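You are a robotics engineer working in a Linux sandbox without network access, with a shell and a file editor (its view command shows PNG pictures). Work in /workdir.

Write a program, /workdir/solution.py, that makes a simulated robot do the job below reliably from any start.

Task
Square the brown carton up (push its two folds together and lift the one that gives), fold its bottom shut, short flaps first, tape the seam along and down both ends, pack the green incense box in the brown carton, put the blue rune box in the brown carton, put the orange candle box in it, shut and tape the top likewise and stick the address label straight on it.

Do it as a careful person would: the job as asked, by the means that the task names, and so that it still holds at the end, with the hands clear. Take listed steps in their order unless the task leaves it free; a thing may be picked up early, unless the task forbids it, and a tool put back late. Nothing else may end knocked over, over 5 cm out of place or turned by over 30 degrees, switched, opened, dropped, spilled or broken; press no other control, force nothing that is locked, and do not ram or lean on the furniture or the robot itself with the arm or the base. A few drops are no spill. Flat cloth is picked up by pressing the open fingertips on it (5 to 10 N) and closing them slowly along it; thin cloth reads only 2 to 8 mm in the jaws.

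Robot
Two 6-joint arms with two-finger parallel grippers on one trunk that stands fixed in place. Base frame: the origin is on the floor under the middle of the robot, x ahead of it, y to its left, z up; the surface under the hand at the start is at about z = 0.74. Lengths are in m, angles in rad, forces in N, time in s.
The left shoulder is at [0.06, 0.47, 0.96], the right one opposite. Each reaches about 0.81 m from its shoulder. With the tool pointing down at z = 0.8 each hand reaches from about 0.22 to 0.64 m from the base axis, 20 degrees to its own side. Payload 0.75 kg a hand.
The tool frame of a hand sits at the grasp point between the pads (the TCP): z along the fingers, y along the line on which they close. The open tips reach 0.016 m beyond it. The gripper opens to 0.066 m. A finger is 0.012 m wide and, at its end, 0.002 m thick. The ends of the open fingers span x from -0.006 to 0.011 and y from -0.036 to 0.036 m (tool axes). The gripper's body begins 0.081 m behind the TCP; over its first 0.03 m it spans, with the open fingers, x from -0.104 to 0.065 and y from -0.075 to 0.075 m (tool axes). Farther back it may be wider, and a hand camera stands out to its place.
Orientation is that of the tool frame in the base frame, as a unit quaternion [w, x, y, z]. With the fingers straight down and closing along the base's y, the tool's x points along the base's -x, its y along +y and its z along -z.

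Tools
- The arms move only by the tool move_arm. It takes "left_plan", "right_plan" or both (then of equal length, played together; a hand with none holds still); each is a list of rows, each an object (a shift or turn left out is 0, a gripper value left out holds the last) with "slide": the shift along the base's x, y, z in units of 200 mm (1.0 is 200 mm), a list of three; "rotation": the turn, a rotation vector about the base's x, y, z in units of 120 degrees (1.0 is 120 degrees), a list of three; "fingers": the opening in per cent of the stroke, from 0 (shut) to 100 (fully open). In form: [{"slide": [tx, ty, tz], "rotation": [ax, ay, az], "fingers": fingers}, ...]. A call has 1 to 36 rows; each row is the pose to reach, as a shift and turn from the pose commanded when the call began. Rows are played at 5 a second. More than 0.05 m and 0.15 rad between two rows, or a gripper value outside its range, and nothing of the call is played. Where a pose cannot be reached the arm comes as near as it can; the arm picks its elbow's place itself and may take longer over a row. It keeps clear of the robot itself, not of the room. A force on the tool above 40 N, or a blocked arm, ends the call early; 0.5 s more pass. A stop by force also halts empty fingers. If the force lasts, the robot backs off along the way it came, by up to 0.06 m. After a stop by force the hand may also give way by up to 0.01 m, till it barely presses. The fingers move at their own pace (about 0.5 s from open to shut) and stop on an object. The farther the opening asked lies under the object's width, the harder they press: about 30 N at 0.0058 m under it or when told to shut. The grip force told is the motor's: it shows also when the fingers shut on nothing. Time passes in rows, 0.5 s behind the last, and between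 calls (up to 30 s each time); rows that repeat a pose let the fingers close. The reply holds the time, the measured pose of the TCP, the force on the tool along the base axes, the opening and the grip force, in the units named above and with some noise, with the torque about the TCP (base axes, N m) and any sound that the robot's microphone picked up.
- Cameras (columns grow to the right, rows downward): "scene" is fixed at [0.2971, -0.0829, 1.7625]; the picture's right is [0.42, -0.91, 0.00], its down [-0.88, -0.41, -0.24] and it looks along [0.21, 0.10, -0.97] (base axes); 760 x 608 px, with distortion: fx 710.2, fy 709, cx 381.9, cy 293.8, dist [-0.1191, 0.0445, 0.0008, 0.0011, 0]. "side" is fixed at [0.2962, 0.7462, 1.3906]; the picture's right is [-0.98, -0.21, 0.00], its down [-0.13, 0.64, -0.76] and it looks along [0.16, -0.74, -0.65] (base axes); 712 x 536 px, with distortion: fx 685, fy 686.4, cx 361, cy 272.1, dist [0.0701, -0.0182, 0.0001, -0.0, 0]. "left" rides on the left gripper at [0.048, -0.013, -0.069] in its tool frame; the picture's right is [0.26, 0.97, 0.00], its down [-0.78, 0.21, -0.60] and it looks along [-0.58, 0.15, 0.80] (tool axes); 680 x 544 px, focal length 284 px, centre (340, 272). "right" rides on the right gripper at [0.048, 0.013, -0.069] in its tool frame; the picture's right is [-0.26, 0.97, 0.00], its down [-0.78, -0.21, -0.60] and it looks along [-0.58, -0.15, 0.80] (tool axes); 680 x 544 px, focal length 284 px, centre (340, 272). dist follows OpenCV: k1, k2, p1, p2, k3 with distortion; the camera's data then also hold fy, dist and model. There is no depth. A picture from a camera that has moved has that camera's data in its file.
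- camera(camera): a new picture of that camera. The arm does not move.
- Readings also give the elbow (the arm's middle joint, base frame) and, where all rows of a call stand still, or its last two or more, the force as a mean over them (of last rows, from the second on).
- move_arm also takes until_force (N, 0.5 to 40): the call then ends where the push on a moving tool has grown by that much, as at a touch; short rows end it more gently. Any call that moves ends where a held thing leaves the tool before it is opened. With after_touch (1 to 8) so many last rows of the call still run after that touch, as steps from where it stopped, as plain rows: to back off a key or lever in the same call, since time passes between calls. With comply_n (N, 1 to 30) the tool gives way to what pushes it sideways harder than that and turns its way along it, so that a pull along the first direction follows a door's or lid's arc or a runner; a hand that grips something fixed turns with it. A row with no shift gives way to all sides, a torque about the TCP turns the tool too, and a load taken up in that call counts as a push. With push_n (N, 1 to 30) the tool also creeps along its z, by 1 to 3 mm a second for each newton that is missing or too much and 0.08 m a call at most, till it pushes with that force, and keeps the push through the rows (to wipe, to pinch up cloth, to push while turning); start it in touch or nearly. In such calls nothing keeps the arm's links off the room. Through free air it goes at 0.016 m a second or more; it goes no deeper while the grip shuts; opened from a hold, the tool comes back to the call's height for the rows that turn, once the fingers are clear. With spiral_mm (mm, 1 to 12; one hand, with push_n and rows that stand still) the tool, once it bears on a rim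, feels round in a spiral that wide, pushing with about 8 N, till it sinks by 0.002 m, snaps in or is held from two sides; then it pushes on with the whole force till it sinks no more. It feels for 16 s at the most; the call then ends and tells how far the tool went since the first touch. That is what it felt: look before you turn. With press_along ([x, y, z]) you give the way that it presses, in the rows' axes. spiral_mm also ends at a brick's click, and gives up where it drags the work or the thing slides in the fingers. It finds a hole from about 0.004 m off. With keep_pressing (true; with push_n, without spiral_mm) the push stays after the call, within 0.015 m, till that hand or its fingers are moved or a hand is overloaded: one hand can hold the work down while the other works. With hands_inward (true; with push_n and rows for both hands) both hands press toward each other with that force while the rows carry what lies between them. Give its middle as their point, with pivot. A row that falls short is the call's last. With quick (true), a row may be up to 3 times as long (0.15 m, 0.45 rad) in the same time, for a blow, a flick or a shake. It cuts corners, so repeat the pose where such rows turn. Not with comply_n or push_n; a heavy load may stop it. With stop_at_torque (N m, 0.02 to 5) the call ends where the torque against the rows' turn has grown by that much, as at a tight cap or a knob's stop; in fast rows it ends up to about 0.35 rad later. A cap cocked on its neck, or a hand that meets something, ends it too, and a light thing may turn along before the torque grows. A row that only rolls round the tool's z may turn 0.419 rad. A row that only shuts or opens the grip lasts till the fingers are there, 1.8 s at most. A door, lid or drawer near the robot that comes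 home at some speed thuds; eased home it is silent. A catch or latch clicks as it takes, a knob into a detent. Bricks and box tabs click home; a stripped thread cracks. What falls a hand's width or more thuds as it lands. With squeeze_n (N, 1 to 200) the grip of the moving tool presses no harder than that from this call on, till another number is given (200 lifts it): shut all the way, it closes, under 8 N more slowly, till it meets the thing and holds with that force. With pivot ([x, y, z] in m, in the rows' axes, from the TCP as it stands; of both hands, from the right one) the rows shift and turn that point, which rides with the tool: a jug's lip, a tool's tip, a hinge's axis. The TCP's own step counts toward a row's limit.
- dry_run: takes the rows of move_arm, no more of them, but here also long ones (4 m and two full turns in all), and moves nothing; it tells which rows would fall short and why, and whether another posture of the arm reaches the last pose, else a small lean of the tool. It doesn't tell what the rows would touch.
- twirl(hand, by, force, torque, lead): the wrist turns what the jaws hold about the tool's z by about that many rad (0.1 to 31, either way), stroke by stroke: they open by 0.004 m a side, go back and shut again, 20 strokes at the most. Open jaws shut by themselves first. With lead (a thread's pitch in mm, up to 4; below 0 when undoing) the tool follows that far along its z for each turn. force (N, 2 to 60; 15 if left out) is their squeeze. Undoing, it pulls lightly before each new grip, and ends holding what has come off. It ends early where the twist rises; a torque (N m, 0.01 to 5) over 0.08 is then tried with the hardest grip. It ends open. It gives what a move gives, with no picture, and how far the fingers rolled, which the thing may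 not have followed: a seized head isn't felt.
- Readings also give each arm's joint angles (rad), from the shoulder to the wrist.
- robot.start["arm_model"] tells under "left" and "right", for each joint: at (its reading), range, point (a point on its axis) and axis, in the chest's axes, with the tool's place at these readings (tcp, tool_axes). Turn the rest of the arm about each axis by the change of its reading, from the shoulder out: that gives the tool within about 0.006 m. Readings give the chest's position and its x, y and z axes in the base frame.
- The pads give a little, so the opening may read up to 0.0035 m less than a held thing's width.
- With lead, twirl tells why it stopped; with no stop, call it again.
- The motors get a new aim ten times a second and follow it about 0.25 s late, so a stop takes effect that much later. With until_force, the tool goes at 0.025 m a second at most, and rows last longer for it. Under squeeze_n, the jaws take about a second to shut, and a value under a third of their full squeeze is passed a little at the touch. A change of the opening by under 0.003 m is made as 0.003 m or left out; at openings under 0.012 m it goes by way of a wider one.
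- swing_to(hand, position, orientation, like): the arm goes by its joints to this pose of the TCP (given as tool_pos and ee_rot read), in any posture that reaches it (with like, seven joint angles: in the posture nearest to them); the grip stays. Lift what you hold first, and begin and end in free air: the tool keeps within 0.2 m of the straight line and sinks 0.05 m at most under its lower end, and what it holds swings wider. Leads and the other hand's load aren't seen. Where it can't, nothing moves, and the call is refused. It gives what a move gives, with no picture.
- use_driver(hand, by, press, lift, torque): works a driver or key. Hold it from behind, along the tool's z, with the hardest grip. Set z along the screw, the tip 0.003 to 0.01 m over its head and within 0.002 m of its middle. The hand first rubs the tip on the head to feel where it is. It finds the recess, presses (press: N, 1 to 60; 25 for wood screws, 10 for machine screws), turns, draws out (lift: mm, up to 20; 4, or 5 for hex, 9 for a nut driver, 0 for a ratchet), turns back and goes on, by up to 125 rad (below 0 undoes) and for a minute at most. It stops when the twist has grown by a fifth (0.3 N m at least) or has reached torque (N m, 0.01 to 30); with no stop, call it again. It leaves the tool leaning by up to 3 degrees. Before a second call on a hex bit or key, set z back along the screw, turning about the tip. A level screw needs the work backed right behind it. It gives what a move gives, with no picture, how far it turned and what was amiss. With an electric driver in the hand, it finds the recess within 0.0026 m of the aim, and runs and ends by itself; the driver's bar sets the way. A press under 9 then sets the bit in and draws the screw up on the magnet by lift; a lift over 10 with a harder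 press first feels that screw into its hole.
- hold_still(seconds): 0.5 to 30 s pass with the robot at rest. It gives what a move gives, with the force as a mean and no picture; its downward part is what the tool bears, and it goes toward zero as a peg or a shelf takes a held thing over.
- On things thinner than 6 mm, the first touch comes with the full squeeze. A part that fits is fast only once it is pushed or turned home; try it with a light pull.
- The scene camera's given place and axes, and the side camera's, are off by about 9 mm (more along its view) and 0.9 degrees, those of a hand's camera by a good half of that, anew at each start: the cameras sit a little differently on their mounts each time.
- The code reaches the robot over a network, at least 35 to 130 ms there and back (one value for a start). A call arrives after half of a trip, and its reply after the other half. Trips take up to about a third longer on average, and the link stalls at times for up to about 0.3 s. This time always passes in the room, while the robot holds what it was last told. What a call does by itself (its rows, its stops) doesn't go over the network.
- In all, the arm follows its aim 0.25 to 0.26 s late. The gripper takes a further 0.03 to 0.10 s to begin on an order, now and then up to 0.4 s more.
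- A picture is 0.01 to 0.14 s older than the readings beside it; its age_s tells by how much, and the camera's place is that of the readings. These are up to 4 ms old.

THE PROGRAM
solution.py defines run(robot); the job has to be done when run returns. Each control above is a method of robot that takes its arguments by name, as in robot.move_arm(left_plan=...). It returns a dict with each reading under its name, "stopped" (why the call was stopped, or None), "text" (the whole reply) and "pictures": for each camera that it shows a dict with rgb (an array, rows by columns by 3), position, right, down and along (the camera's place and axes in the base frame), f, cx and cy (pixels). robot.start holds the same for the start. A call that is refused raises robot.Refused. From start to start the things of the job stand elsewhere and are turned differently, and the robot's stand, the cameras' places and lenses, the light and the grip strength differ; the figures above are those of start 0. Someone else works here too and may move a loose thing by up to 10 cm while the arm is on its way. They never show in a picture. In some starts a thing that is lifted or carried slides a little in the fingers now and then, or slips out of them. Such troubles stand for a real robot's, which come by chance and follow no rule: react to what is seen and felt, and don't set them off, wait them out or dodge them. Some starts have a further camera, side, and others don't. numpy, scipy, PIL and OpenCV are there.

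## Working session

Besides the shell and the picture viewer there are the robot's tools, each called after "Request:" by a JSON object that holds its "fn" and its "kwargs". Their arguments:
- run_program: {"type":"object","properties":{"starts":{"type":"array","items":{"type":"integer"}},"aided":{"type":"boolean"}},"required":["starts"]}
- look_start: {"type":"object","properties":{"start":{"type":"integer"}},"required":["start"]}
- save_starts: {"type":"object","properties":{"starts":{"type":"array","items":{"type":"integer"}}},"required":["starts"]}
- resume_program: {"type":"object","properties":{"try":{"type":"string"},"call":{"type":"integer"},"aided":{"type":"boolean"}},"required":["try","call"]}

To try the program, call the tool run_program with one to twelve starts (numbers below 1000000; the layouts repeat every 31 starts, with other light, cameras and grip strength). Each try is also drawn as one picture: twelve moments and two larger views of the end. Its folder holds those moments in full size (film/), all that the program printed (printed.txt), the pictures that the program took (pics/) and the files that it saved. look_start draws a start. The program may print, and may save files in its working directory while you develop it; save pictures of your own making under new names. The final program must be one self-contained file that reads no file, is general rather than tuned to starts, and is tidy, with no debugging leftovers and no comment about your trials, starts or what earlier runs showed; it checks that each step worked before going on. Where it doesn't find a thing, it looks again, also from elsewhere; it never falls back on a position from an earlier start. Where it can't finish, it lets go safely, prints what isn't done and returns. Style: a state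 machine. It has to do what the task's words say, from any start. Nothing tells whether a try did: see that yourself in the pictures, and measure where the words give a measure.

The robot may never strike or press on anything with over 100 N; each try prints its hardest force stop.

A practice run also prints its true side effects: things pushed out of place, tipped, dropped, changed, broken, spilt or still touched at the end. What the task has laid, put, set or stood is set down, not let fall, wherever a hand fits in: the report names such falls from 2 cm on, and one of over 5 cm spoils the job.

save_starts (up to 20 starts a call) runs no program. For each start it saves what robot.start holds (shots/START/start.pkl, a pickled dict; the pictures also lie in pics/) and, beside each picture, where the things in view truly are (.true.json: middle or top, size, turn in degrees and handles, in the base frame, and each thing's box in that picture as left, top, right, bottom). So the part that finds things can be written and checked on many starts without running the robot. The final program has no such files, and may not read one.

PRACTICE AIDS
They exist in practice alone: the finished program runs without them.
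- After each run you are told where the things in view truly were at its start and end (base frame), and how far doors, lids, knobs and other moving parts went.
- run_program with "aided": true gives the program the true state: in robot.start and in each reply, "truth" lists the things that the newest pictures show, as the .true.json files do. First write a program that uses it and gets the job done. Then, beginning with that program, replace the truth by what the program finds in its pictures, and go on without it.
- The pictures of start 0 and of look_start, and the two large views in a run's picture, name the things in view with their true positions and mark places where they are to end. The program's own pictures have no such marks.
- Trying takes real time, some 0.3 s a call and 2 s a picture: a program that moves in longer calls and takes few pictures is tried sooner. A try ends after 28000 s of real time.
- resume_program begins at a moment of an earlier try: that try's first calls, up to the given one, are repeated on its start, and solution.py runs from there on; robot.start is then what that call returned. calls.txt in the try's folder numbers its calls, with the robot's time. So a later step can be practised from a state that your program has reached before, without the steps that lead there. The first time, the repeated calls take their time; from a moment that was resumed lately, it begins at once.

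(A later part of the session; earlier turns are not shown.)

```bash
cd /workdir && cat p/d_motion.py
```

```text
# ------------------------------------------------------------------ motion

class Arm(Limb):
    """One soft arm: where it is, where it is meant to be, and the command that takes it there."""

    def __init__(self, hand, side):
        super().__init__(side)
        self.hand, self.told = hand, Limb(side)                                         # as the robot believes it to be
        self.offsets = Guess(np.zeros(6), np.radians([0.8, 0.5, 0.5, 2.5, 1.6, 2.2]))   # true angles less readings
        self.camera = Camera(hand, self)
        self.read = self.goal = self.asked = self.sent = None
        self.adrift = True              # whether the robot's command may differ from the one sent
        self.rub = np.zeros(6)          # the side on which each joint's friction bears
        self.trim = np.zeros(6)         # what feedback has added to the command
        self.force = np.zeros(3)        # with which it is pushing
        self.width = self.squeeze = 0.0
        self.thing = self.grasp = self.held = self.load = None
        self.origin = None              # the pose in which it took what it holds
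        self.carry(None)

    def carry(self, thing, grasp=Pose()):
        """Note what the hand holds, if anything, and that thing's pose in the tool frame."""
        self.thing, self.grasp = thing, grasp
        self.held = thing and thing.balls(grasp)
        self.load = (thing.weight * Z, grasp @ thing.balance) if thing else (np.zeros(3), TIP)

    def take(self, reply):
        q = np.delete(np.array(reply[self.hand + "_joint angles"], float), 2)
        tool, J = self.told.jacobian(q)
        self.read = q + np.linalg.pinv(J[:3], 0.05) @ (np.array(reply[self.hand + "_tool_pos"]) - tool.p)
        self.width, self.squeeze = reply[self.hand + "_gripper_width"], reply[self.hand + "_finger_force"]

    def restart(self, reply):
        """The robot has put its command where the arm stands."""
        self.sent = Pose(reply[self.hand + "_tool_pos"], from_quat(reply[self.hand + "_ee_rot"]))
        self.goal, self.asked, self.adrift = self.q, self.read, True
        self.rub, self.trim, self.force = np.zeros(6), np.zeros(6), np.zeros(3)

    @property
    def q(self):
        return self.read + self.offsets.value

    @property
    def pose(self):
        return self.fk(self.q)

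    @property
    def aim(self):
        return self.fk(self.goal)

    def balls(self, postures=None, opening=None):
        postures = self.q[None] if postures is None else postures
        return self.cover(postures, self.width if opening is None else opening, self.held)

    def command(self, q, step=None):
        """The posture to ask for so that the arm goes to posture q, bearing its load and pushing as the step says."""
        self.rub = np.clip(self.rub + (q - self.goal) / 0.002, -1, 1)
        self.goal, self.force = q, step.force if step else np.zeros(3)
        sag, friction = self.sag_and_friction(q)
        lead = sag + friction * self.rub + self.trim
        tool, J = self.jacobian(q)
        for force, point in (self.load, (self.force, step.at if step else TIP)):
            lead = lead + J.T @ np.r_[force, np.cross(tool.R @ point, force)] / STIFFNESS
        return np.clip(q - self.offsets.value + lead, LIMITS[:, 0] + 0.003, LIMITS[:, 1] - 0.003)


class Step:
    """A pose on a tool path, with the force to push with at a point of the tool."""

    def __init__(self, pose, force=(0, 0, 0), at=TIP):
        self.pose, self.force, self.at = pose, np.array(force, float), at

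    def moved(self, shift):
        return Step(self.pose.moved(shift))

    def backed(self, distance):
        return Step(self.pose.backed(distance))

    def toward(self, other, t):
        point = Pose(other.at)
        pose = (self.pose @ point).toward(other.pose @ point, t) @ point.inv()
        return Step(pose, self.force + (other.force - self.force) * t, other.at)

    def rows_to(self, other, pace):
        shift, turn = self.pose.gap(other.pose)
        return math.ceil(max(1, shift / pace, turn / min(0.14, pace * 12), norm(other.force - self.force) / 2.6) - 0.05)


def touch(frame, point, axes, at=TIP, force=(0, 0, 0)):
    """The step that puts a point of the tool on a point of a frame; axes and force are given in that frame too."""
    return Step(frame @ Pose(point - axes @ at, axes), frame.R @ force, at)


def filled(steps, parts):
    """The steps after the first, each reached in its number of parts."""
    return [start.toward(end, (i + 1) / n) if i + 1 < n else end
            for start, end, n in zip(steps, steps[1:], parts) for i in range(n)]


def rows_between(arm, start, end):
    """Into how many rows a move between two postures has to be cut."""
    n = max(1, math.ceil(np.abs(end - start).max() / 0.14))
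    while True:
        tool = arm.fk(np.linspace(start, end, n + 1))
        shift = np.linalg.norm(np.diff(tool.p, axis=0), axis=1).max()
        turn = np.arccos(np.clip(((tool.R[1:] * tool.R[:-1]).sum(axis=(1, 2)) - 1) / 2, -1, 1)).max()
        worst = max(shift / 0.044, turn / 0.135)
        if worst <= 1:
            return n
        n = max(n + 1, math.ceil(n * worst))


class Body:
    """Both arms and the cameras, in true (calibrated) coordinates."""

    def __init__(self, robot):
        self.robot = robot
        self.arms = self.left, self.right = Arm("left", 1), Arm("right", -1)
        self.scene = Camera("scene")
        self.heard = ""
        for arm in self.arms:
            arm.take(robot.start)
            arm.restart(robot.start)
            View(arm.camera, robot.start["pictures"][arm.hand], self.arms)

    def other(self, arm):
        return self.left if arm is self.right else self.right

    def call(self, name, **arguments):
        try:
            reply = getattr(self.robot, name)(**arguments)
        except self.robot.Refused as refusal:
            raise Trouble(f"{name} was refused: {refusal}") from None
        if "left_tool_pos" in reply:
            for arm in self.arms:
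                arm.take(reply)
        self.heard += str(reply.get("heard") or "")
        return reply

    def listen(self):
        """What has been heard since this was last asked."""
        heard, self.heard = self.heard, ""
        return heard

    def picture(self, camera):
        return View(camera, self.call("camera", camera=camera.name)["pictures"][camera.name], self.arms)

    def check(self, reply, arms):
        """A stop is trouble, and so is falling short of a pose by more than a little."""
        fault = reply["stopped"]
        for key in (key for key in reply if "out of reach" in key):
            gaps = np.array(re.findall(r"short by ([\d.]+) m and ([\d.]+) rad", str(reply[key])), float)
            if not len(gaps) or (gaps > (0.005, 0.04)).any():
                fault = fault or key
        if fault:
            for arm in arms:
                arm.restart(reply)
            raise Trouble(fault)

    def swing(self, arm, q, halvings=2):
        """Go to a posture by the joints, in shorter swings if need be; this also fixes what the command is."""
        start, asked = arm.goal, arm.command(q)
        pose = arm.told.fk(asked)
        try:
            reply = self.call("swing_to", hand=arm.hand, position=pose.p.tolist(), orientation=to_quat(pose.R),
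                              like=np.insert(asked, 2, 0).tolist())
        except Trouble:
            arm.goal = start
            if not halvings:
                raise
            for posture in ((start + q) / 2, q):
                self.swing(arm, posture, halvings - 1)
        else:
            arm.asked, arm.sent, arm.adrift = asked, pose, False
            self.check(reply, [arm])

    def resume(self, arm):
        """At the start and after a stop, the command is only roughly known; a small swing upwards fixes it."""
        if arm.adrift:
            self.swing(arm, arm.goal - vec(0, 0.03, 0, 0, 0, 0))

    def play(self, plans, opening=None, **options):
        """Play lists of (posture, step), one for each arm, together."""
        rows = {arm: [] for arm in plans}
        for i in range(max(len(plan) for plan in plans.values())):
            asked = {arm: arm.command(*plan[min(i, len(plan) - 1)]) for arm, plan in plans.items()}
            parts = max(rows_between(arm, arm.asked, asked[arm]) for arm in plans)
            for arm in plans:
                rows[arm] += [arm.told.fk(q) for q in np.linspace(arm.asked, asked[arm], parts + 1)[1:]]
                arm.asked = asked[arm]
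        fingers = {} if opening is None else {"fingers": float(np.clip(opening / STROKE * 100, 0, 100))}
        for first in range(0, len(rows[next(iter(plans))]), 36):
            arguments = dict(options)
            for arm in plans:
                base, part = arm.sent, rows[arm][first:first + 36]
                arguments[arm.hand + "_plan"] = [{"slide": ((pose.p - base.p) / 0.2).tolist(), **fingers,
                                                  "rotation": (lg(pose.R @ base.R.T) / rad(120)).tolist()}
                                                 for pose in part]
                arm.sent = part[-1]
            self.check(self.call("move_arm", **arguments), plans)

    def follow(self, paths, pace=0.025, opening=None):
        """Go straight from step to step at so many metres a row; the arms' lists are equally long and run together."""
        paths = {arm: [Step(arm.aim, arm.force)] + steps for arm, steps in paths.items()}
        parts = np.max([[a.rows_to(b, pace) for a, b in zip(steps, steps[1:])] for steps in paths.values()], axis=0)
        plans = {}
        for arm, steps in paths.items():
            steps = filled(steps, parts)
            postures = arm.ik([step.pose for step in steps], np.sign(arm.goal[4]))
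            if ease(np.vstack([arm.goal, postures])) < -0.12:
                raise Trouble(f"the {arm.hand} arm cannot follow its path")
            plans[arm] = list(zip(postures, steps))
        self.play(plans, opening)

    def pass_through(self, arm, postures, opening=None):
        """Go through postures by the joints. A straight wrist is crossed by swings, as tool paths stick there."""
        fine = [q for a, b in zip([arm.goal] + postures, postures)
                for q in a + (b - a) * ramp(0, 1, 0.13 / max(np.abs(b - a).max(), 1e-6))[:, None]]
        run, crossing = [], abs(arm.goal[4]) < STRAIGHT_WRIST * 0.9
        for q in fine:
            bent = abs(q[4]) > STRAIGHT_WRIST * 0.9
            if bent and not crossing:
                run.append((q, None))
                continue
            if run:
                self.play({arm: run}, opening)
            run, crossing = [], not bent
            if bent or (np.abs(q - arm.goal).max() > 0.45 and abs(q[4]) > 0.06):
                self.swing(arm, q)
        if run or opening is not None:
            self.play({arm: run or [(arm.goal, None)]}, opening)

    def settle(self, *arms, within=0.0012):
        """In free air, take out what is left between aim and reading."""
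        for _ in range(3):
            off = [arm for arm in arms
                   if norm(arm.pose @ TIP - arm.aim @ TIP) > within or arm.pose.gap(arm.aim)[1] > 0.012]
            if not off:
                break
            for arm in off:
                error = arm.goal - arm.q
                matters = np.abs(error) > vec(1, 1, 1.5, 2.5, 2.5, 5) * 1e-3
                turning = matters & (np.sign(error) != np.sign(arm.rub))
                arm.rub = np.where(matters, np.sign(error), arm.rub)
                arm.trim = np.clip(arm.trim + np.where(turning, 0.3, 0.9) * error * matters, -0.06, 0.06)
            self.play({arm: [(arm.goal, None)] for arm in off})

    def feel(self, steps, height, point):
        """Lower hands under their steps till a point of each bears on a level top; tells how far off that reads."""
        def level(arm):
            return (arm.pose @ point)[2] - height

        def lower(to, pace):
            self.follow({arm: [step.moved(Z * (height + to(arm) - (step.pose @ point)[2]))]
                         for arm, step in steps.items()}, pace)

        lower(lambda arm: 0.008, 0.012)
        self.settle(*steps)
        lower(lambda arm: -0.003, 0.003)
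        lower(lambda arm: level(arm) - 0.006, 0.003)
        return {arm: level(arm) for arm in steps}

    def grip(self, arms, opening):
        self.play({arm: [(arm.goal, None)] * 2 for arm in arms}, opening)
```

```bash
cd /workdir && grep -n '!' v/o1.txt | head; grep -c '' v/o1.txt; grep -n '\*' v/o1.txt | head -20; tail -5 v/o1.txt
```

```text
36:1035 12 e0.27 lf0.85 gre0.98 blu1.00 ora0.97 add1.00 red0.97!0.07 tr0.87 tr0.64 bro0.79
39:1038 15 e0.23 lf0.94 gre1.00 blu0.01* ora1.00 add0.74!0.06 red0.91!0.09 tr0.77 tr0.86 bro0.95
67:1066 12 e0.27 lf1.00 gre1.00 blu0.98 ora1.00 add0.30* red0.98!0.07 tr0.00 tr0.85 bro0.99
69:1068 14 e0.21 lf0.82 gre1.00 blu0.98 ora1.00 add0.20* red0.90!0.07 tr0.00 tr0.85 bro0.96
89:1088 3 e0.32 lf1.00 gre0.06* blu0.98 ora1.00 add0.98 red0.91!0.08 tr0.88 tr0.60 bro0.96
145:1144 28 e0.17 lf1.00 gre0.98 blu0.98 ora0.89 add0.20* red0.93!0.06 tr0.00 tr0.85 bro0.97
159
1:1000 8 e0.30 lf0.99 gre1.00 blu0.45* ora0.45* add0.98 red0.89 tr1.00 tr0.92 bro0.98
3:1002 10 e0.23 lf1.00 gre0.11* blu1.00 ora1.00 add0.98 red1.00 tr0.73 tr0.97 bro0.99
5:1004 12 e0.29 lf1.00 gre0.50* blu0.99 ora0.98 add0.94 red0.92 tr0.89 tr0.91 bro0.99
6:1005 13 e0.28 lf1.00 gre0.00* blu0.98 ora1.00 add0.30* red0.95 tr0.00 tr0.85 bro1.00
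7:1006 14 e0.27 lf0.99 gre0.06* blu1.00 ora0.93 add0.82 red0.82 tr0.24 tr0.87 bro0.97
8:1007 15 e0.23 lf0.86 gre1.00 blu0.03* ora1.00 add0.89 red0.93 tr0.66 tr0.93 bro0.88
11:1010 18 e0.30 lf1.00 gre0.11* blu0.90 ora1.00 add0.95 red0.96 tr0.91 tr0.96 bro0.94
13:1012 20 e0.23 lf0.80 gre0.11* blu0.98 ora1.00 add0.96 red0.95 tr1.00 tr1.00 bro1.00
14:1013 21 e0.30 lf0.88 gre1.00 blu1.00 ora0.98 add0.00* red0.93 tr0.00 tr0.84 bro0.85
15:1014 22 e0.24 lf0.71 gre0.98 blu0.01* ora1.00 add0.22* red0.91 tr0.00 tr0.91 bro0.98
18:1017 25 e0.28 lf1.00 gre0.00* blu1.00 ora0.98 add1.00 red0.93 tr0.30 tr0.99 bro1.00
20:1019 27 e0.23 lf0.99 gre0.90 blu0.98 ora1.00 add0.35* red0.94 tr0.00 tr0.93 bro0.96
21:1020 28 e0.20 lf1.00 gre0.11* blu1.00 ora0.00* add0.75 red1.00 tr0.82 tr0.95 bro1.00
22:1021 29 e0.28 lf0.79 gre0.11* blu1.00 ora1.00 add0.97 red0.94 tr0.51 tr0.96 bro0.84
28:1027 4 e0.23 lf1.00 gre0.11* blu0.99 ora1.00 add0.97 red0.90 tr0.60 tr0.67 bro0.97
32:1031 8 e0.28 lf1.00 gre0.80 blu0.09* ora1.00 add0.98 red0.94 tr0.98 tr0.88 bro0.99
34:1033 10 e0.24 lf1.00 gre0.99 blu1.00 ora0.04* add0.97 red0.98 tr0.89 tr0.94 bro0.98
35:1034 11 e0.34 lf1.00 gre0.10* blu0.98 ora0.98 add0.98 red0.90 tr0.95 tr0.98 bro0.98
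37:1036 13 e0.30 lf1.00 gre1.00 blu0.98 ora1.00 add0.22* red0.92 tr0.00 tr0.96 bro0.99
38:1037 14 e0.22 lf1.00 gre0.06* blu0.98 ora1.00 add1.00 red0.85 tr0.70 tr0.89 bro0.98
1154 7 e0.32 lf1.00 gre0.98 blu1.00 ora0.98 add0.96 red0.91 tr0.67 tr0.95 bro0.95
1155 8 e0.29 lf0.82 gre1.00 blu1.00 ora0.99 add0.98 red0.96 tr0.79 tr0.86 bro0.78
1156 9 e0.31 lf1.00 gre0.55* blu0.98 ora0.98 add0.98 red0.92 tr0.68 tr0.80 bro0.99
1157 10 e0.25 lf1.00 gre1.00 blu0.98 ora0.85 add0.17* red0.92 tr0.58 tr0.93 bro0.99
1158 11 e0.36 lf1.00 gre0.96 blu0.99 ora0.92 add0.97 red0.84 tr1.00 tr0.89 bro0.93
```

```bash
cd /workdir && cat p/e_plan.py
```

```text
# ------------------------------------------------------------------ planning

ROOMY = 0.04            # clearances count up to this


def clearance(balls, solids, touchable=(), other=None):
    """For each posture, how far the balls stay from solids and other balls. Fingertips may meet the touchable."""
    middles, radii = balls
    room = np.full(middles.shape[:2], ROOMY)
    for solid, first in [(solid, 0) for solid in solids] + [(solid, FINGERTIPS) for solid in touchable]:
        extent = np.abs(solid.pose.R) @ solid.half + ROOMY
        near = (np.abs(middles - solid.pose.p) < extent + radii[:, None]).all(-1)
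        near[:, :first] = False
        if near.any():
            room[near] = np.minimum(room[near], solid.distance(middles[near]) - radii[np.nonzero(near)[1]])
    room = room.min(1)
    if other is not None:
        for i, theirs in enumerate(np.broadcast_to(other[0], (len(middles),) + other[0].shape[1:])):
            room[i] = min(room[i], (cdist(middles[i], theirs) - radii[:, None] - other[1]).min())
    return room


def swept(balls):
    """The balls of many postures as those of one."""
    return balls[0].reshape(1, -1, 3), np.tile(balls[1], len(balls[0]))


class Way:
    """A way of doing a tool path: what made it and with which option, its steps and postures, and how well it goes."""

    def __init__(self, make, option, price, steps, postures):
        self.make, self.option, self.price, self.steps, self.postures = make, option, price, steps, postures
        self.ease, self.merit = ease(postures), 0.0
        self.room = 1.0                 # its clearance, as a share of what is enough

    def anew(self):
        """Its steps for where the things are now known to be."""
        return self.make(*self.option)


def best_way(arm, make, options, room, cost=None, least=0.002, enough=0.015, bends=(1, -1)):
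    """Among the tool paths make(*option), the best that the arm can follow with room(postures) to spare; else None.

    Of two that both go with ease, the one of less cost(*option) wins.
    """
    best = None
    for price, option in sorted(((cost(*option) if cost else 0, option) for option in options),
                                key=lambda pair: pair[0]):
        if best and best.merit > 0.19 - price:
            break
        steps = make(*option)
        if any(norm(step.pose @ (-Z * HAND_LENGTH) - arm.shoulder) > UPPER_ARM + FOREARM for step in steps):
            continue
        poses = [step.pose for step in steps[:1] + filled(steps, [3] * len(steps))]
        for bend in bends:
            way = Way(make, option, price, steps, arm.ik(poses, bend))
            way.merit = min(way.ease, 0.2) - price - 0.004 * np.abs(way.postures[0] - arm.goal).sum()
            if way.ease > 0 and (best is None or way.merit > best.merit):
                spare = room(way.postures).min()
                way.room, way.merit = spare / enough, way.merit - 25 * max(0, enough - spare)
                if spare > least and (best is None or way.merit > best.merit):
                    best = way
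    return best


def merit(plan, *arguments):
    """How well the way or ways that this plan gives go, up to 1; -1 if there are none."""
    try:
        ways = plan(*arguments)
    except Trouble:
        return -1.0
    ways = [ways] if isinstance(ways, Way) else ways.values()
    return min(min(way.ease / 0.15, way.room, 1.0) for way in ways) * (1 - max(way.price for way in ways))


def best_of(options, value, cost):
    """The option whose value, which is 1 at most, less its cost is greatest; and that value."""
    best = (-np.inf, None, -1.0)
    for option in sorted(options, key=lambda option: cost(*option)):
        if best[0] > 1 - cost(*option):
            break
        worth = value(*option)
        best = max(best, (worth - cost(*option), option, worth), key=lambda entry: entry[0])
    return best[1:]


def route(arm, goal, solids, other, opening, detours):
    """Postures, ending at the goal, between which the joints can turn evenly without meeting anything.

    The detours, each a list of postures, are tried first. The longer the search lasts, the less room will do.
    """
    start, random, caution = arm.goal, np.random.default_rng(0), 1.0
    opening = max(arm.width, opening or 0)

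    def room(postures):
        return clearance(arm.balls(postures, opening), solids, (), other)

    ends = np.array([start, goal])
    tight = room(ends)
    tight = np.minimum(tight * 0.7, tight - 0.002)

    def free(a, b):
        postures = np.linspace(a, b, 2 + int((np.abs(b - a) * (14, 14, 11, 5, 6, 3)).sum() * 2))
        need = (tight + 0.03 * np.abs(postures[:, None] - ends).sum(-1)).min(1)
        return (room(postures) > np.minimum(need, np.minimum(need, 0.02) * caution)).all()

    def shortened(postures):
        """The postures after the first, less those that can be left out."""
        if len(postures) < 2:
            return []
        reach = next(i for i in range(len(postures) - 1, 0, -1) if i == 1 or free(postures[0], postures[i]))
        return [postures[reach]] + shortened(postures[reach:])

    def leap(q, towards, wild):
        return (q + (towards - q) * random.uniform(0, 0.5) * random.integers(0, 2, 6)
                - vec(0, 0.6, 0, 0, 0, 0) * random.uniform(0.1, 1)
                + random.normal(0, wild, 6) * (0.3, 0.2, 0.4, 1, 0.7, 1))

    def retreat(q):
        pose = arm.fk(q).backed(random.uniform(0, 0.06)).moved(random.uniform((-0.02, -0.02, 0), (0.02, 0.02, 0.08)))
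        return arm.ik([pose], np.sign(q[4]))[0]

    for vias in detours:
        if all(free(a, b) for a, b in zip([start] + vias, vias + [goal])):
            return vias + [goal]
    trees = [[[start]], [[goal]]]           # for each end, the chains of postures that lead away from it
    for attempt in range(600):
        caution, hard = np.interp(attempt, (80, 400), (1, 0.35)), attempt > 40
        for end, near, far in ((0, *trees), (1, *trees[::-1])):
            chain = near[random.integers(len(near)) if hard and attempt % 2 else 0]
            wild = min(1, 0.15 + attempt / 120)
            via = retreat(chain[-1]) if hard and attempt % 3 == 0 else leap(chain[-1], ends[1 - end], wild)
            via = np.clip(via, RANGE[:, 0], RANGE[:, 1])
            if not free(chain[-1], via):
                continue
            near.append(chain + [via])
            for partner in far[:1] + sorted(far[1:], key=lambda chain: np.abs(chain[-1] - via).sum())[:2]:
                if free(via, partner[-1]):
                    return shortened((near[-1] + partner[::-1])[::1 - 2 * end])
    raise NoWay(f"no free way for the {arm.hand} arm")
```

```bash
cd /workdir && cat p/g_carton.py
```

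```text
# ------------------------------------------------------------------ handling the carton

DRIFTS = (0.06, 0.1)            # the carton may be slid this far to the right while it is squared
SHEARED = 120                   # from this angle between them the walls spring back to square
LONG_FLAP = {"left": "far", "right": "near"}        # which hand works on which
FLAT_MIDDLE = Pose(-X * WIDTH / 2)


def squaring(arm, ground, slide, level=0.0, begun=0.0):
    """One hand's steps to square the flat carton, in stages. The left holds its fold down, the right lifts the other.

    The walls are taken well past square, as they spring back. The level is that of the table for this hand.
    """
    table = ground.moved(Z * (TABLE + level))

    def at(skew, force=0.0, ease_off=0.0):
        swing, rock = rad(min(skew, 88)), rad(max(skew - 88, 0))
        drift = -X * (slide * (1 - math.cos(swing)) + ease_off)
        right = vec(-LENGTH / 2 - WIDTH * math.cos(swing), 0, WIDTH * math.sin(swing))
        left = vec(LENGTH * (math.cos(rock) - 0.5), 0, LENGTH * math.sin(rock))
        push = unit(left - right) * force * (skew > begun - 8)
        if arm.side < 0:
            lean = np.interp(skew, (100, 135), (18, 30))
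            return touch(table, right + drift + Z * (0.0028 + ease_off * 0.3), aim(0, lean), FORE_CORNER, push)
        lean, down = np.interp(skew, (35, 88), (16, 46)), np.interp(skew, (10, 40, 80, 85), (3, 1.5, 1.5, 0))
        return touch(table, left + drift + Z * 0.0125 * math.sin(rad(lean)), aim(180, lean), FORE_CORNER,
                     -push * (1, 1, min(1, rock * 10)) - Z * down)

    def closing(*skews):
        return [at(skew, np.interp(skew, (2, 3, 6, 7.5, 24, 35, 50, 80, 130, 135), (8, 9, 13.5, 15, 15, 8, 4, 2, 2, 5)))
                for skew in np.r_[skews]]

    out, first, last = ground.R @ X * arm.side, at(2), at(88, 0, 0.012)
    easing = [at(skew, np.interp(skew, (88, 105, 133, 135), (0, 0.5, 0.5, 3)), np.interp(skew, (88, 105), (0.012, 0)))
              for skew in np.r_[135:88:-2]]
    return {"beside": [first.moved(out * 0.01 + Z * 0.035), first.moved(out * 0.009)], "touch": [first],
            "press": closing(2, 3), "break": closing(slice(4, 7), slice(7.5, 25, 1.5), slice(26, 37, 2)),
            "swing": closing(slice(38, 135, 2), 135, 135) + easing,
            "leave": [last, last.moved(out * 0.02 + Z * 0.015), last.moved(out * 0.035 + Z * 0.07)]}


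def hinge(name, angle):
    """A flap's frame on the carton's top: x along its crease, y out of its outer face, z to its free edge."""
    turn, half = {"near": (0, WIDTH), "left": (-90, LENGTH), "far": (180, WIDTH), "right": (90, LENGTH)}[name]
    return Pose(R=Rz(rad(turn))) @ Pose((0, (half + BOARD) / 2, HINGE[name] - HEIGHT / 2), Rx(rad(angle)))


def on_flap(top, name, angle, axes, force=0.0, along=0.0, up=0.058, face=1, at=TIP):
    """The step that presses a fingertip on the outer face (1) or the inner one (-1) of a flap at that angle."""
    flap = hinge(name, angle)
    return touch(top, flap @ vec(along, face * BOARD / 2, up), axes, at, -flap.R[:, 1] * face * force)


def inward(arm):
    """The heading, on the carton, from an arm's side to its middle."""
    return 90 + 90 * arm.side


class CartonWork(Cell):
    """Squaring the carton, turning it about and folding its flaps."""

    def __init__(self, robot):
        super().__init__(robot)
        self.fold_bias = 0.0            # how much higher than usual the right hand takes its fold

    @property
    def footing(self):
        """The pose on the floor under the carton's middle."""
        return flat_pose(*self.carton.middle.p[:2], self.carton.ground.yaw)

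    def merit_at(self, ground, plan, *arguments):
        """How well a plan would go with the carton at that place."""
        kept = self.carton.ground
        self.carton.put(ground)
        worth = merit(plan, *arguments)
        self.carton.put(kept)
        return worth

    def station(self, aside=0.0):
        """Where the carton stands for folding and packing."""
        return flat_pose(max(0.42, self.edge + 0.09), aside, rad(90))

    def depth(self):
        """How far ahead the middle of the lying carton should be."""
        return min(0.465, self.leaflet.ground.p[0] - 0.145) if self.leaflet in self.things else 0.465

    def tilted(self, footing, angle, lift=0.0):
        """The carton's middle when it is rolled about its length by an angle, its lowest edge so far over the table."""
        height = HALF_WIDTH * abs(math.sin(angle)) + self.carton.foot * math.cos(angle)
        return footing @ Pose(Z * (TABLE + height + lift), Rx(angle))

    def rolling(self, start, end, angles, lift):
        """Frames of the carton's middle as it is lifted a little, taken to another footing and angle and set down."""
        middle = [self.tilted(start.toward(end, t), np.interp(t, (0, 1), angles), lift) for t in np.linspace(0, 1, 9)]
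        return [self.tilted(start, angles[0])] + middle + [self.tilted(end, angles[1])]

    # -------------------------------------------------------------- flat

    def flat_room(self, grounds):
        """How far the flat carton's outline stays from everything else at these places."""
        rim = Solid(FLAT_MIDDLE.moved(Z * (TABLE + 0.005)), (LENGTH + WIDTH + BOARD, 2 * ON_FLAPS, 0))
        return self.room_for(rim, grounds, self.carton)

    def squaring_ways(self, drift):
        def make(arm):
            stages = squaring(arm, self.carton.ground, drift)
            return [step for steps in stages.values() for step in steps[:-1:8] + steps[-1:]]

        return self.plan_both(make, [()], moving=[self.carton])

    def squaring_merit(self, ground, drift):
        """How well the carton can be squared from there, and then stood up."""
        squared = ground @ Pose(X * (WIDTH / 2 * math.cos(rad(self.carton.skew)) - drift - 0.015))
        worth = min((self.flat_room([ground]) + 0.008) / 0.015, (ground.p[0] - self.edge) / 0.06)
        for place, *plan in ((ground, self.squaring_ways, drift), (squared, self.standing_ways)):
            worth = min(worth, self.merit_at(place, *plan)) if worth > 0 else worth
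        return worth

    def berth(self):
        """A better place to square the carton than where it lies, if there is one and it is needed; else None."""
        def place(ahead, aside, turn):
            return flat_pose(self.depth() + ahead, aside, rad(90 + turn))

        ground = self.carton.ground
        straight = abs(wrap(ground.yaw - rad(90))) < rad(13)
        here = max(self.squaring_merit(ground, drift) for drift in DRIFTS) if straight else -1
        if here > 0.6:
            return None
        options = around((0, -0.02, 0.02, -0.04), np.r_[-0.025:0.1:0.012], (0, 8, -8), DRIFTS)
        best, worth = best_of(options, lambda *option: self.squaring_merit(place(*option[:3]), option[3]),
                              strays((0, 0.05, 0, DRIFTS[0]), (4, 1.5, 0.015, 1)))
        shift, turn = ground.gap(place(*best[:3]))
        return None if here > (0 if shift < 0.015 and turn < rad(3) else max(0, worth - 0.3)) else place(*best[:3])

    def line_up(self, end):
        """Slide the flat carton to another place under two fingertips."""
        carton = self.carton
        start, finish = carton.ground @ FLAT_MIDDLE, end @ FLAT_MIDDLE

        def slide(ahead, aside):
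            return [start.toward(finish, t).moved(vec(ahead, aside, 0) * math.sin(math.pi * t))
                    for t in np.linspace(0, 1, 9)]

        middles = slide(*max(around((0, -0.025, 0.025, -0.05), (0, -0.025, 0.025)), key=lambda bulge: min(
            self.flat_room([middle @ FLAT_MIDDLE.inv() for middle in slide(*bulge)[2:]]), 0.008) - 0.05 * norm(bulge)))

        def make(arm, heading, lean):
            points = [middle @ vec(arm.side * 0.09, 0, TABLE + 0.012) for middle in middles]
            steps = [touch(Pose(), point, aim(heading * arm.side, lean), REAR_CORNER,
                           -Z * 7 + (point - before) / max(norm(point - before), 0.002) * 2.5)
                     for before, point in zip(points[:1] + points, points + points[-1:])]
            first, last = steps[0], steps[-1]
            return [first.moved(Z * 0.03), first.moved(0)] + steps + [last.moved(0), last.moved(Z * 0.03)]

        ways = self.plan_both(make, around((-60, -80, -40), (20, 30, 10)), touching=[carton])
        self.approach(ways, 0)
        self.confirm(carton)
        self.follow({arm: way.steps[1:] for arm, way in ways.items()}, 0.008)
        carton.put(end)
        self.watch()

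    def square(self):
        """Push the folds together. Taken too low the right one does not give; too high, the finger slips over it."""
        carton, left, right = self.carton, self.left, self.right
        drift = max(DRIFTS, key=partial(self.squaring_merit, carton.ground))
        self.approach(self.squaring_ways(drift), 0)
        self.confirm(carton)
        beside = {arm: squaring(arm, carton.ground, drift)["beside"][-1] for arm in self.arms}
        levels = self.feel(beside, TABLE, REAR_CORNER)
        levels[right] += self.fold_bias
        stages = {arm: squaring(arm, carton.ground, drift, levels[arm], carton.skew) for arm in self.arms}

        def stage(name, pace):
            """Tells how much farther apart than meant the fingertips then are."""
            self.follow({arm: stages[arm][name] for arm in self.arms}, pace)
            meant = norm(left.aim @ FORE_CORNER - right.aim @ FORE_CORNER)
            return norm(left.pose @ FORE_CORNER - right.pose @ FORE_CORNER) - meant

        self.follow({arm: stages[arm]["beside"][1:] for arm in self.arms})
        self.settle(right, within=0.0006)
        stage("touch", 0.003)
        gap = stage("press", 0.01)
        if gap > -0.012:
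            gap = stage("break", 0.01)
        if abs(gap) > 0.012:
            self.fold_bias += math.copysign(0.0013, gap)
            if gap > 0:
                self.follow({arm: [Step(step.pose, step.force * 0.6, step.at).moved(0)
                                   for step in stages[arm]["break"][::-4]]
                             for arm in self.arms}, 0.01)
            self.follow({arm: stages[arm]["beside"][:1] for arm in self.arms}, 0.01)
            raise Trouble("the carton has stayed flat")
        carton.put(carton.ground @ Pose(-X * (drift + 0.005)))
        stage("swing", 0.01)
        stage("leave", 0.01)
        self.watch(skew=(80, 30))

    # -------------------------------------------------------------- turning

    def standing_ways(self):
        """Ways to carry the carton to its station by the short flaps. One that stands already is sheared true there."""
        carton = self.carton
        frames = self.rolling(self.footing, self.station(), (-math.pi / 2 * carton.lying, 0), 0.01)
        skews = np.interp(range(len(frames)), (1, 9), (90 if carton.lying else carton.skew, 90))
        places = list(zip(frames, skews))
        if not carton.lying:
            places[-1:-1] = [(frames[-2] @ Pose(R=Rz(rad(90 - skew))), skew)
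                             for skew in (100, 110, SHEARED, SHEARED, 105, 90)]

        def make(arm, lean, across, roll):
            end = Pose(X * arm.side * LENGTH / 2)
            splay = np.interp(range(len(places)), (1, 5), (carton.flap(arm.hand), -22))
            grip = Pose(R=Rz(rad(90 * arm.side))) @ Pose((0, across, 0.055), aim(90, lean, roll))
            tops = [frame @ end @ Pose(Z * HEIGHT / 2, Rz(rad(skew - 90))) @ end.inv() for frame, skew in places]
            steps = [Step(top @ hinge(arm.hand, angle) @ grip, Z * 0.4) for top, angle in zip(tops, splay)]
            return [steps[0].backed(0.046)] + steps + [steps[-1].backed(0.045)]

        leans = (25, 15, 32, 38, 45) if carton.lying else (0, 15, -15)
        return self.plan_both(make, around(leans, (-0.015, 0, 0.015, 0.03), (180, 172, 188)),
                              strays((leans[0], -0.015 * carton.lying, 180), (0.004, 1, 0.008)),
                              moving=[carton], opening=0.04)

    def stand(self):
        """Take the carton by the short flaps of its open end and stand it with that end up."""
        carton = self.carton
        paths = self.come_to(carton, self.standing_ways(), 0.04)
        self.follow({arm: steps[1:2] for arm, steps in paths.items()}, 0.015)
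        self.grip(self.arms, 0)
        if min(arm.width for arm in self.arms) < 0.001:
            raise Trouble("a hand has missed its flap")
        carton.stand()
        carton.put(self.station())
        carton.expect(skew=(90, 0))
        self.follow({arm: steps[2:-2] for arm, steps in paths.items()}, 0.012)
        self.settle(*self.arms)
        self.follow({arm: steps[-2:-1] for arm, steps in paths.items()}, 0.003)
        self.grip(self.arms, STROKE)
        self.follow({arm: steps[-1:] for arm, steps in paths.items()})
        self.watch(skew=(90, 0) if carton.bottom_shut else (85, 6),
                   left=(-5, 12), right=(-5, 12), near=(0, 4), far=(0, 4))

    def swept_room(self, footings):
        """How far the foot of the standing carton stays from everything else at these places."""
        return self.room_for(Solid(Z * (TABLE + 0.005), (2 * HALF_LENGTH, 2 * HALF_WIDTH, 0)), footings, self.carton)

    def turning_ways(self, end):
        """Ways to slide the standing carton to a footing with two opposite corners caught between the open fingers."""
        def footings():
            return [self.footing.toward(end, t) for t in np.linspace(0, 1, 7)]

        def make(arm, swivel, lean):
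            corner, heading = vec(HALF_LENGTH, -HALF_WIDTH, 0) * arm.side, inward(arm) - 45
            point = corner + Rz(rad(heading - swivel)) @ X * STROKE / 2 + Z * (TABLE + self.carton.foot + 0.02)
            steps = [touch(footing, point, aim(heading + swivel, lean), FORE_CORNER, -unit(corner) * 2.5)
                     for footing in footings()]
            return ([steps[0].backed(0.04), steps[0].backed(0.004)] + steps
                    + [steps[-1], steps[-1].backed(0.004), steps[-1].backed(0.04)])

        if self.swept_room(footings()[2:]) < min(0.004, self.swept_room([self.footing])):
            raise Trouble("there is no room to turn the carton")
        return self.plan_both(make, around((0, 12, -12, 22, -22), (45, 35, 55, 27)), strays((0, 45), (0.003, 0.002)),
                              moving=[self.carton], opening=STROKE)

    def handle(self, paths):
        """Close in on the carton with both open hands and move it."""
        self.follow({arm: steps[1:3] for arm, steps in paths.items()}, 0.006)
        self.follow({arm: steps[3:] for arm, steps in paths.items()}, 0.008)

    def turn(self, end):
        paths = self.come_to(self.carton, self.turning_ways(end), STROKE)
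        self.carton.put(end)
        self.handle(paths)
        self.watch()

    def place_for(self, plan, options, place, cost):
        """None if the plan goes well where the carton stands, else the best place to turn it to first."""
        def value(*option):
            worth = self.merit_at(place(*option), plan)
            return min(worth, merit(self.turning_ways, place(*option)) + 0.3) if worth > 0 else worth

        here = merit(plan)
        if here > 0.6:
            return None
        best, worth = best_of(options, value, cost)
        return None if here > max(0, worth - 0.3) else place(*best)

    def tipping_ways(self, end):
        """Ways to lay the carton down, clamped between the open fingertips, which stand square to its end walls."""
        def make(arm, azimuth, slant):
            axes = Rx(-rad(azimuth)) @ aim(inward(arm), 90 - slant)
            point = vec(arm.side * HALF_LENGTH, 0.03, min(0.01, 0.038 - 0.0345 * math.sin(rad(azimuth))))
            frames = self.rolling(self.footing, end, (0, math.pi / 2), 0.012)
            steps = [touch(frame, point, axes, FORE_CORNER, -X * arm.side * 7) for frame in frames]
            first, last = [steps[i].moved(frames[i].R @ X * arm.side * 0.016) for i in (0, -1)]
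            return [first, steps[0].moved(0)] + steps + [steps[-1].moved(0), last]

        return self.plan_both(make, around((50, 65, 35, 80, 20), (12, 15, 8)), strays((50, 12), (0.002, 0.005)),
                              moving=[self.carton], opening=STROKE)

    def tipping_end(self):
        """The best place to lay the carton down from where it stands."""
        def place(ahead, aside):
            return flat_pose(self.depth() + ahead, aside, rad(90))

        best, _ = best_of(around((0, -0.02), (0, -0.025, 0.025, -0.05, 0.05, -0.075)),
                          lambda *option: merit(self.tipping_ways, place(*option)), strays(0, (8, 2)))
        return place(*best)

    def tipping_place(self):
        def plan():
            if abs(wrap(self.carton.ground.yaw - rad(90))) > rad(15):
                raise Trouble("the carton is turned the wrong way for tipping")
            return self.tipping_ways(self.tipping_end())

        return self.place_for(plan, around((0, -0.03, 0.03, -0.06)), self.station, strays(0, [2]))

    def tip_over(self):
        """Lay the carton down with its taped end away from the robot."""
        carton, end = self.carton, self.tipping_end()
        paths = self.come_to(carton, self.tipping_ways(end), STROKE)
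        carton.bottom_shut, carton.taped = True, False
        carton.lay()
        carton.put(end)
        carton.expect(**{name: (0, 0) for name in carton.FLAPS})
        self.handle(paths)
        self.watch(**{name: (0, 6) for name in carton.FLAPS})

    # -------------------------------------------------------------- flaps

    def sweep(self, make, options, cost, opening=0.0):
        """Work on the flaps with the fingertips of both hands."""
        ways = self.plan_both(make, options, cost, moving=[self.carton], opening=opening)
        self.follow({arm: steps[1:] for arm, steps in self.come_to(self.carton, ways, opening).items()}, 0.01)

    def spread(self, names):
        """Bend two flaps, one for each hand, so far outwards that they stay out of the way."""
        carton = self.carton

        def make(arm, turn, lean):
            name = names[self.arms.index(arm)]
            start, axes = carton.flap(name), aim(inward(arm) + turn * arm.side, lean)
            steps = [on_flap(carton.top, name, angle, axes,
                             np.interp(start - angle, (-4, 6, 62), (0, 1.5, 3.5)), face=-1)
                     for angle in np.linspace(start + 22, -90, 10)]
            steps += [on_flap(carton.top, name, angle, axes, face=-1) for angle in (-75, -55, -35)]
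            return [steps[0].moved(Z * 0.04)] + steps + [steps[-1].moved(Z * 0.05)]

        leans = (40, 30, 50) if "near" in names else (5, 15, 0)
        self.sweep(make, around((0, 20, -20, 40), leans), strays((0, leans[0]), (0.002, 0.004)))
        self.watch(**{name: (-43, 15) for name in names})

    def pushing_in(self, flattest, end, back, arm, turn):
        """Steps that push an arm's short flap in to an angle, then back off through other angles.

        Near level it is pressed close to its crease, which keeps the hand's body clear of the long flaps.
        """
        def at(angle, moment=0.0):
            axes = aim(inward(arm) + turn * arm.side, np.interp(angle, (0, 45, 90, 120), (flattest, 45, 45, 39)))
            corner = FORE_CORNER + (REAR_CORNER - FORE_CORNER) * np.interp(angle, (30, 60), (0, 1))
            up = np.interp(angle, (55, 90), (0.057, 0.042))
            return on_flap(self.carton.top, arm.hand, angle, axes, moment / up, 0, up, at=corner)

        start = self.carton.flap(arm.hand)
        angles = np.linspace(start - 18, end, 13)
        return ([at(angle, np.interp(angle - start, (0, 10, 45), (0, 0.14, 0.285))) for angle in angles]
                + [at(angle) for angle in back] + [at(back[-1]).moved(Z * 0.04)])

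    def bend_short_flaps(self):
        """Without a bottom the carton shears at a touch, so its short flaps are started with the fingers apart."""
        self.sweep(partial(self.pushing_in, 90, 70, (60, 45, 30)), around((0, -4, 4)), strays(0, [0.025]), 0.045)
        self.watch(skew=(self.carton.skew, 4), left=(38, 20), right=(38, 20))

    def fold_short_flaps(self):
        """Press both short flaps in, well past level, as they spring back."""
        carton = self.carton
        self.sweep(partial(self.pushing_in, 45, 121, (115, 100, 80, 60)), around((0, 15, -15, 30)), strays(0, [0.004]))
        self.watch(skew=(carton.skew, 0 if carton.bottom_shut else 2), left=(63, 20), right=(63, 20))

    def fold_long_flaps(self):
        """Bend the near flap over the short ones while the left hand holds these down, then the far one.

        Each is pinched, as a push from the side would move the carton, and by its very end, lest the fingers meet the
        other one.
        """
        carton, left, right = self.carton, self.left, self.right
        leans = {}

        def pinch(arm, angle, down=0.0, lean=None):
            flap = carton.top @ hinge(LONG_FLAP[arm.hand], angle)
            pose = flap @ Pose((-0.094, 0, 0.05), aim(0, lean or leans[arm]))
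            return Step(pose, -Z * down, pose.inv() @ flap @ (-X * 0.06))

        def pinching(arm, other=None):
            def make(lean):
                steps = [pinch(arm, angle, 0, lean) for angle in (carton.flap(LONG_FLAP[arm.hand]), 0, 35, 65, 38)]
                return [steps[0].backed(0.055)] + steps + [steps[-1].backed(0.06)]

            way = self.plan(arm, make, around((60, 50, 70, 40)), strays(60, [0.004]),
                            moving=[carton], opening=0.04, other=other)
            leans[arm] = way.option[0]
            return way

        def take(arm, to):
            begun = carton.flap(LONG_FLAP[arm.hand])
            self.follow({arm: [pinch(arm, begun)]}, 0.015)
            self.grip([arm], 0)
            if arm.width < 0.001:
                raise Trouble(f"the {arm.hand} hand has missed its flap")
            self.follow({arm: [pinch(arm, angle, 4) for angle in ramp(begun, to, 6)]})

        def holding(turn, tilt):
            def at(x, y, z, lean, force=0.0):
                step = touch(carton.top, vec(x, y, z), Rx(-rad(tilt)) @ aim(180 + turn, lean, 90), TIP + Y * 0.0345)
                return Step(step.pose, -Z * force)

            inside = min(-0.055, (hinge("right", carton.flap("right")) @ (Z * (FLAP - 0.009)))[0])
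            return [at(inside, -0.008, 0.085, 38), at(inside, -0.008, 0.03, 36), at(-0.053, -0.008, -0.01, 22, 2),
                    at(-0.051, -0.016, 0.03, 22), at(-0.03, -0.022, 0.07, 24), at(0.02, -0.03, 0.13, 30)]

        hold = self.plan(left, holding, around((0, 6, 12), (0, 4, 8)), strays(0, (0.005, 0.006)),
                         moving=[carton], opening=STROKE)
        self.approach({right: pinching(right)}, 0.04)
        holds = self.come_to(carton, {left: hold}, STROKE)[left]
        take(right, min(carton.flap("near"), 0) * 0.2)
        self.follow({left: holds[1:2]})
        self.settle(left)
        self.follow({left: holds[2:3]}, 0.007)
        self.follow({right: [pinch(right, angle, 5) for angle in ramp(0, 50, 6)]})
        self.follow({left: holds[3:]}, 0.012)
        self.follow({right: [pinch(right, angle, 5) for angle in (55, 60, 65)]})
        carton.expect(skew=(90, 0), near=(65, 0), left=(87, 0), right=(87, 0))

        self.approach({left: pinching(left, right.balls())}, 0.04)
        take(left, 70)
        self.follow({arm: [pinch(arm, angle, 2) for angle in (55, 45, 38)] for arm in self.arms})
        self.grip(self.arms, 0.02)
        self.follow({arm: [pinch(arm, 38).backed(0.07)] for arm in self.arms})
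        self.watch(near=(33, 25), far=(33, 25))

    def crease_long_flaps(self):
        """Press both long flaps level, so that they stay nearly shut; at the same time, lest the carton slide."""
        carton = self.carton

        def make(arm, turn, lean):
            def at(angle, force=0.0):
                return on_flap(carton.top, LONG_FLAP[arm.hand], angle, aim(inward(arm) + turn, lean), force, -0.023)

            start = carton.flap(LONG_FLAP[arm.hand])
            angles = np.r_[start - 22, start - 8, np.linspace(start + 2, 99, 8), 99]
            return ([at(angle, np.interp(angle - start, (0, 8, 40), (0, 1, 4))) for angle in angles]
                    + [at(angle) for angle in (92, 75, 50, 28)])

        self.sweep(make, around((-15, -5, -25, 8, -40), (50, 40, 60)), strays((-15, 50), (0.003, 0.004)))
        self.watch(near=(45, 25), far=(45, 25))
```

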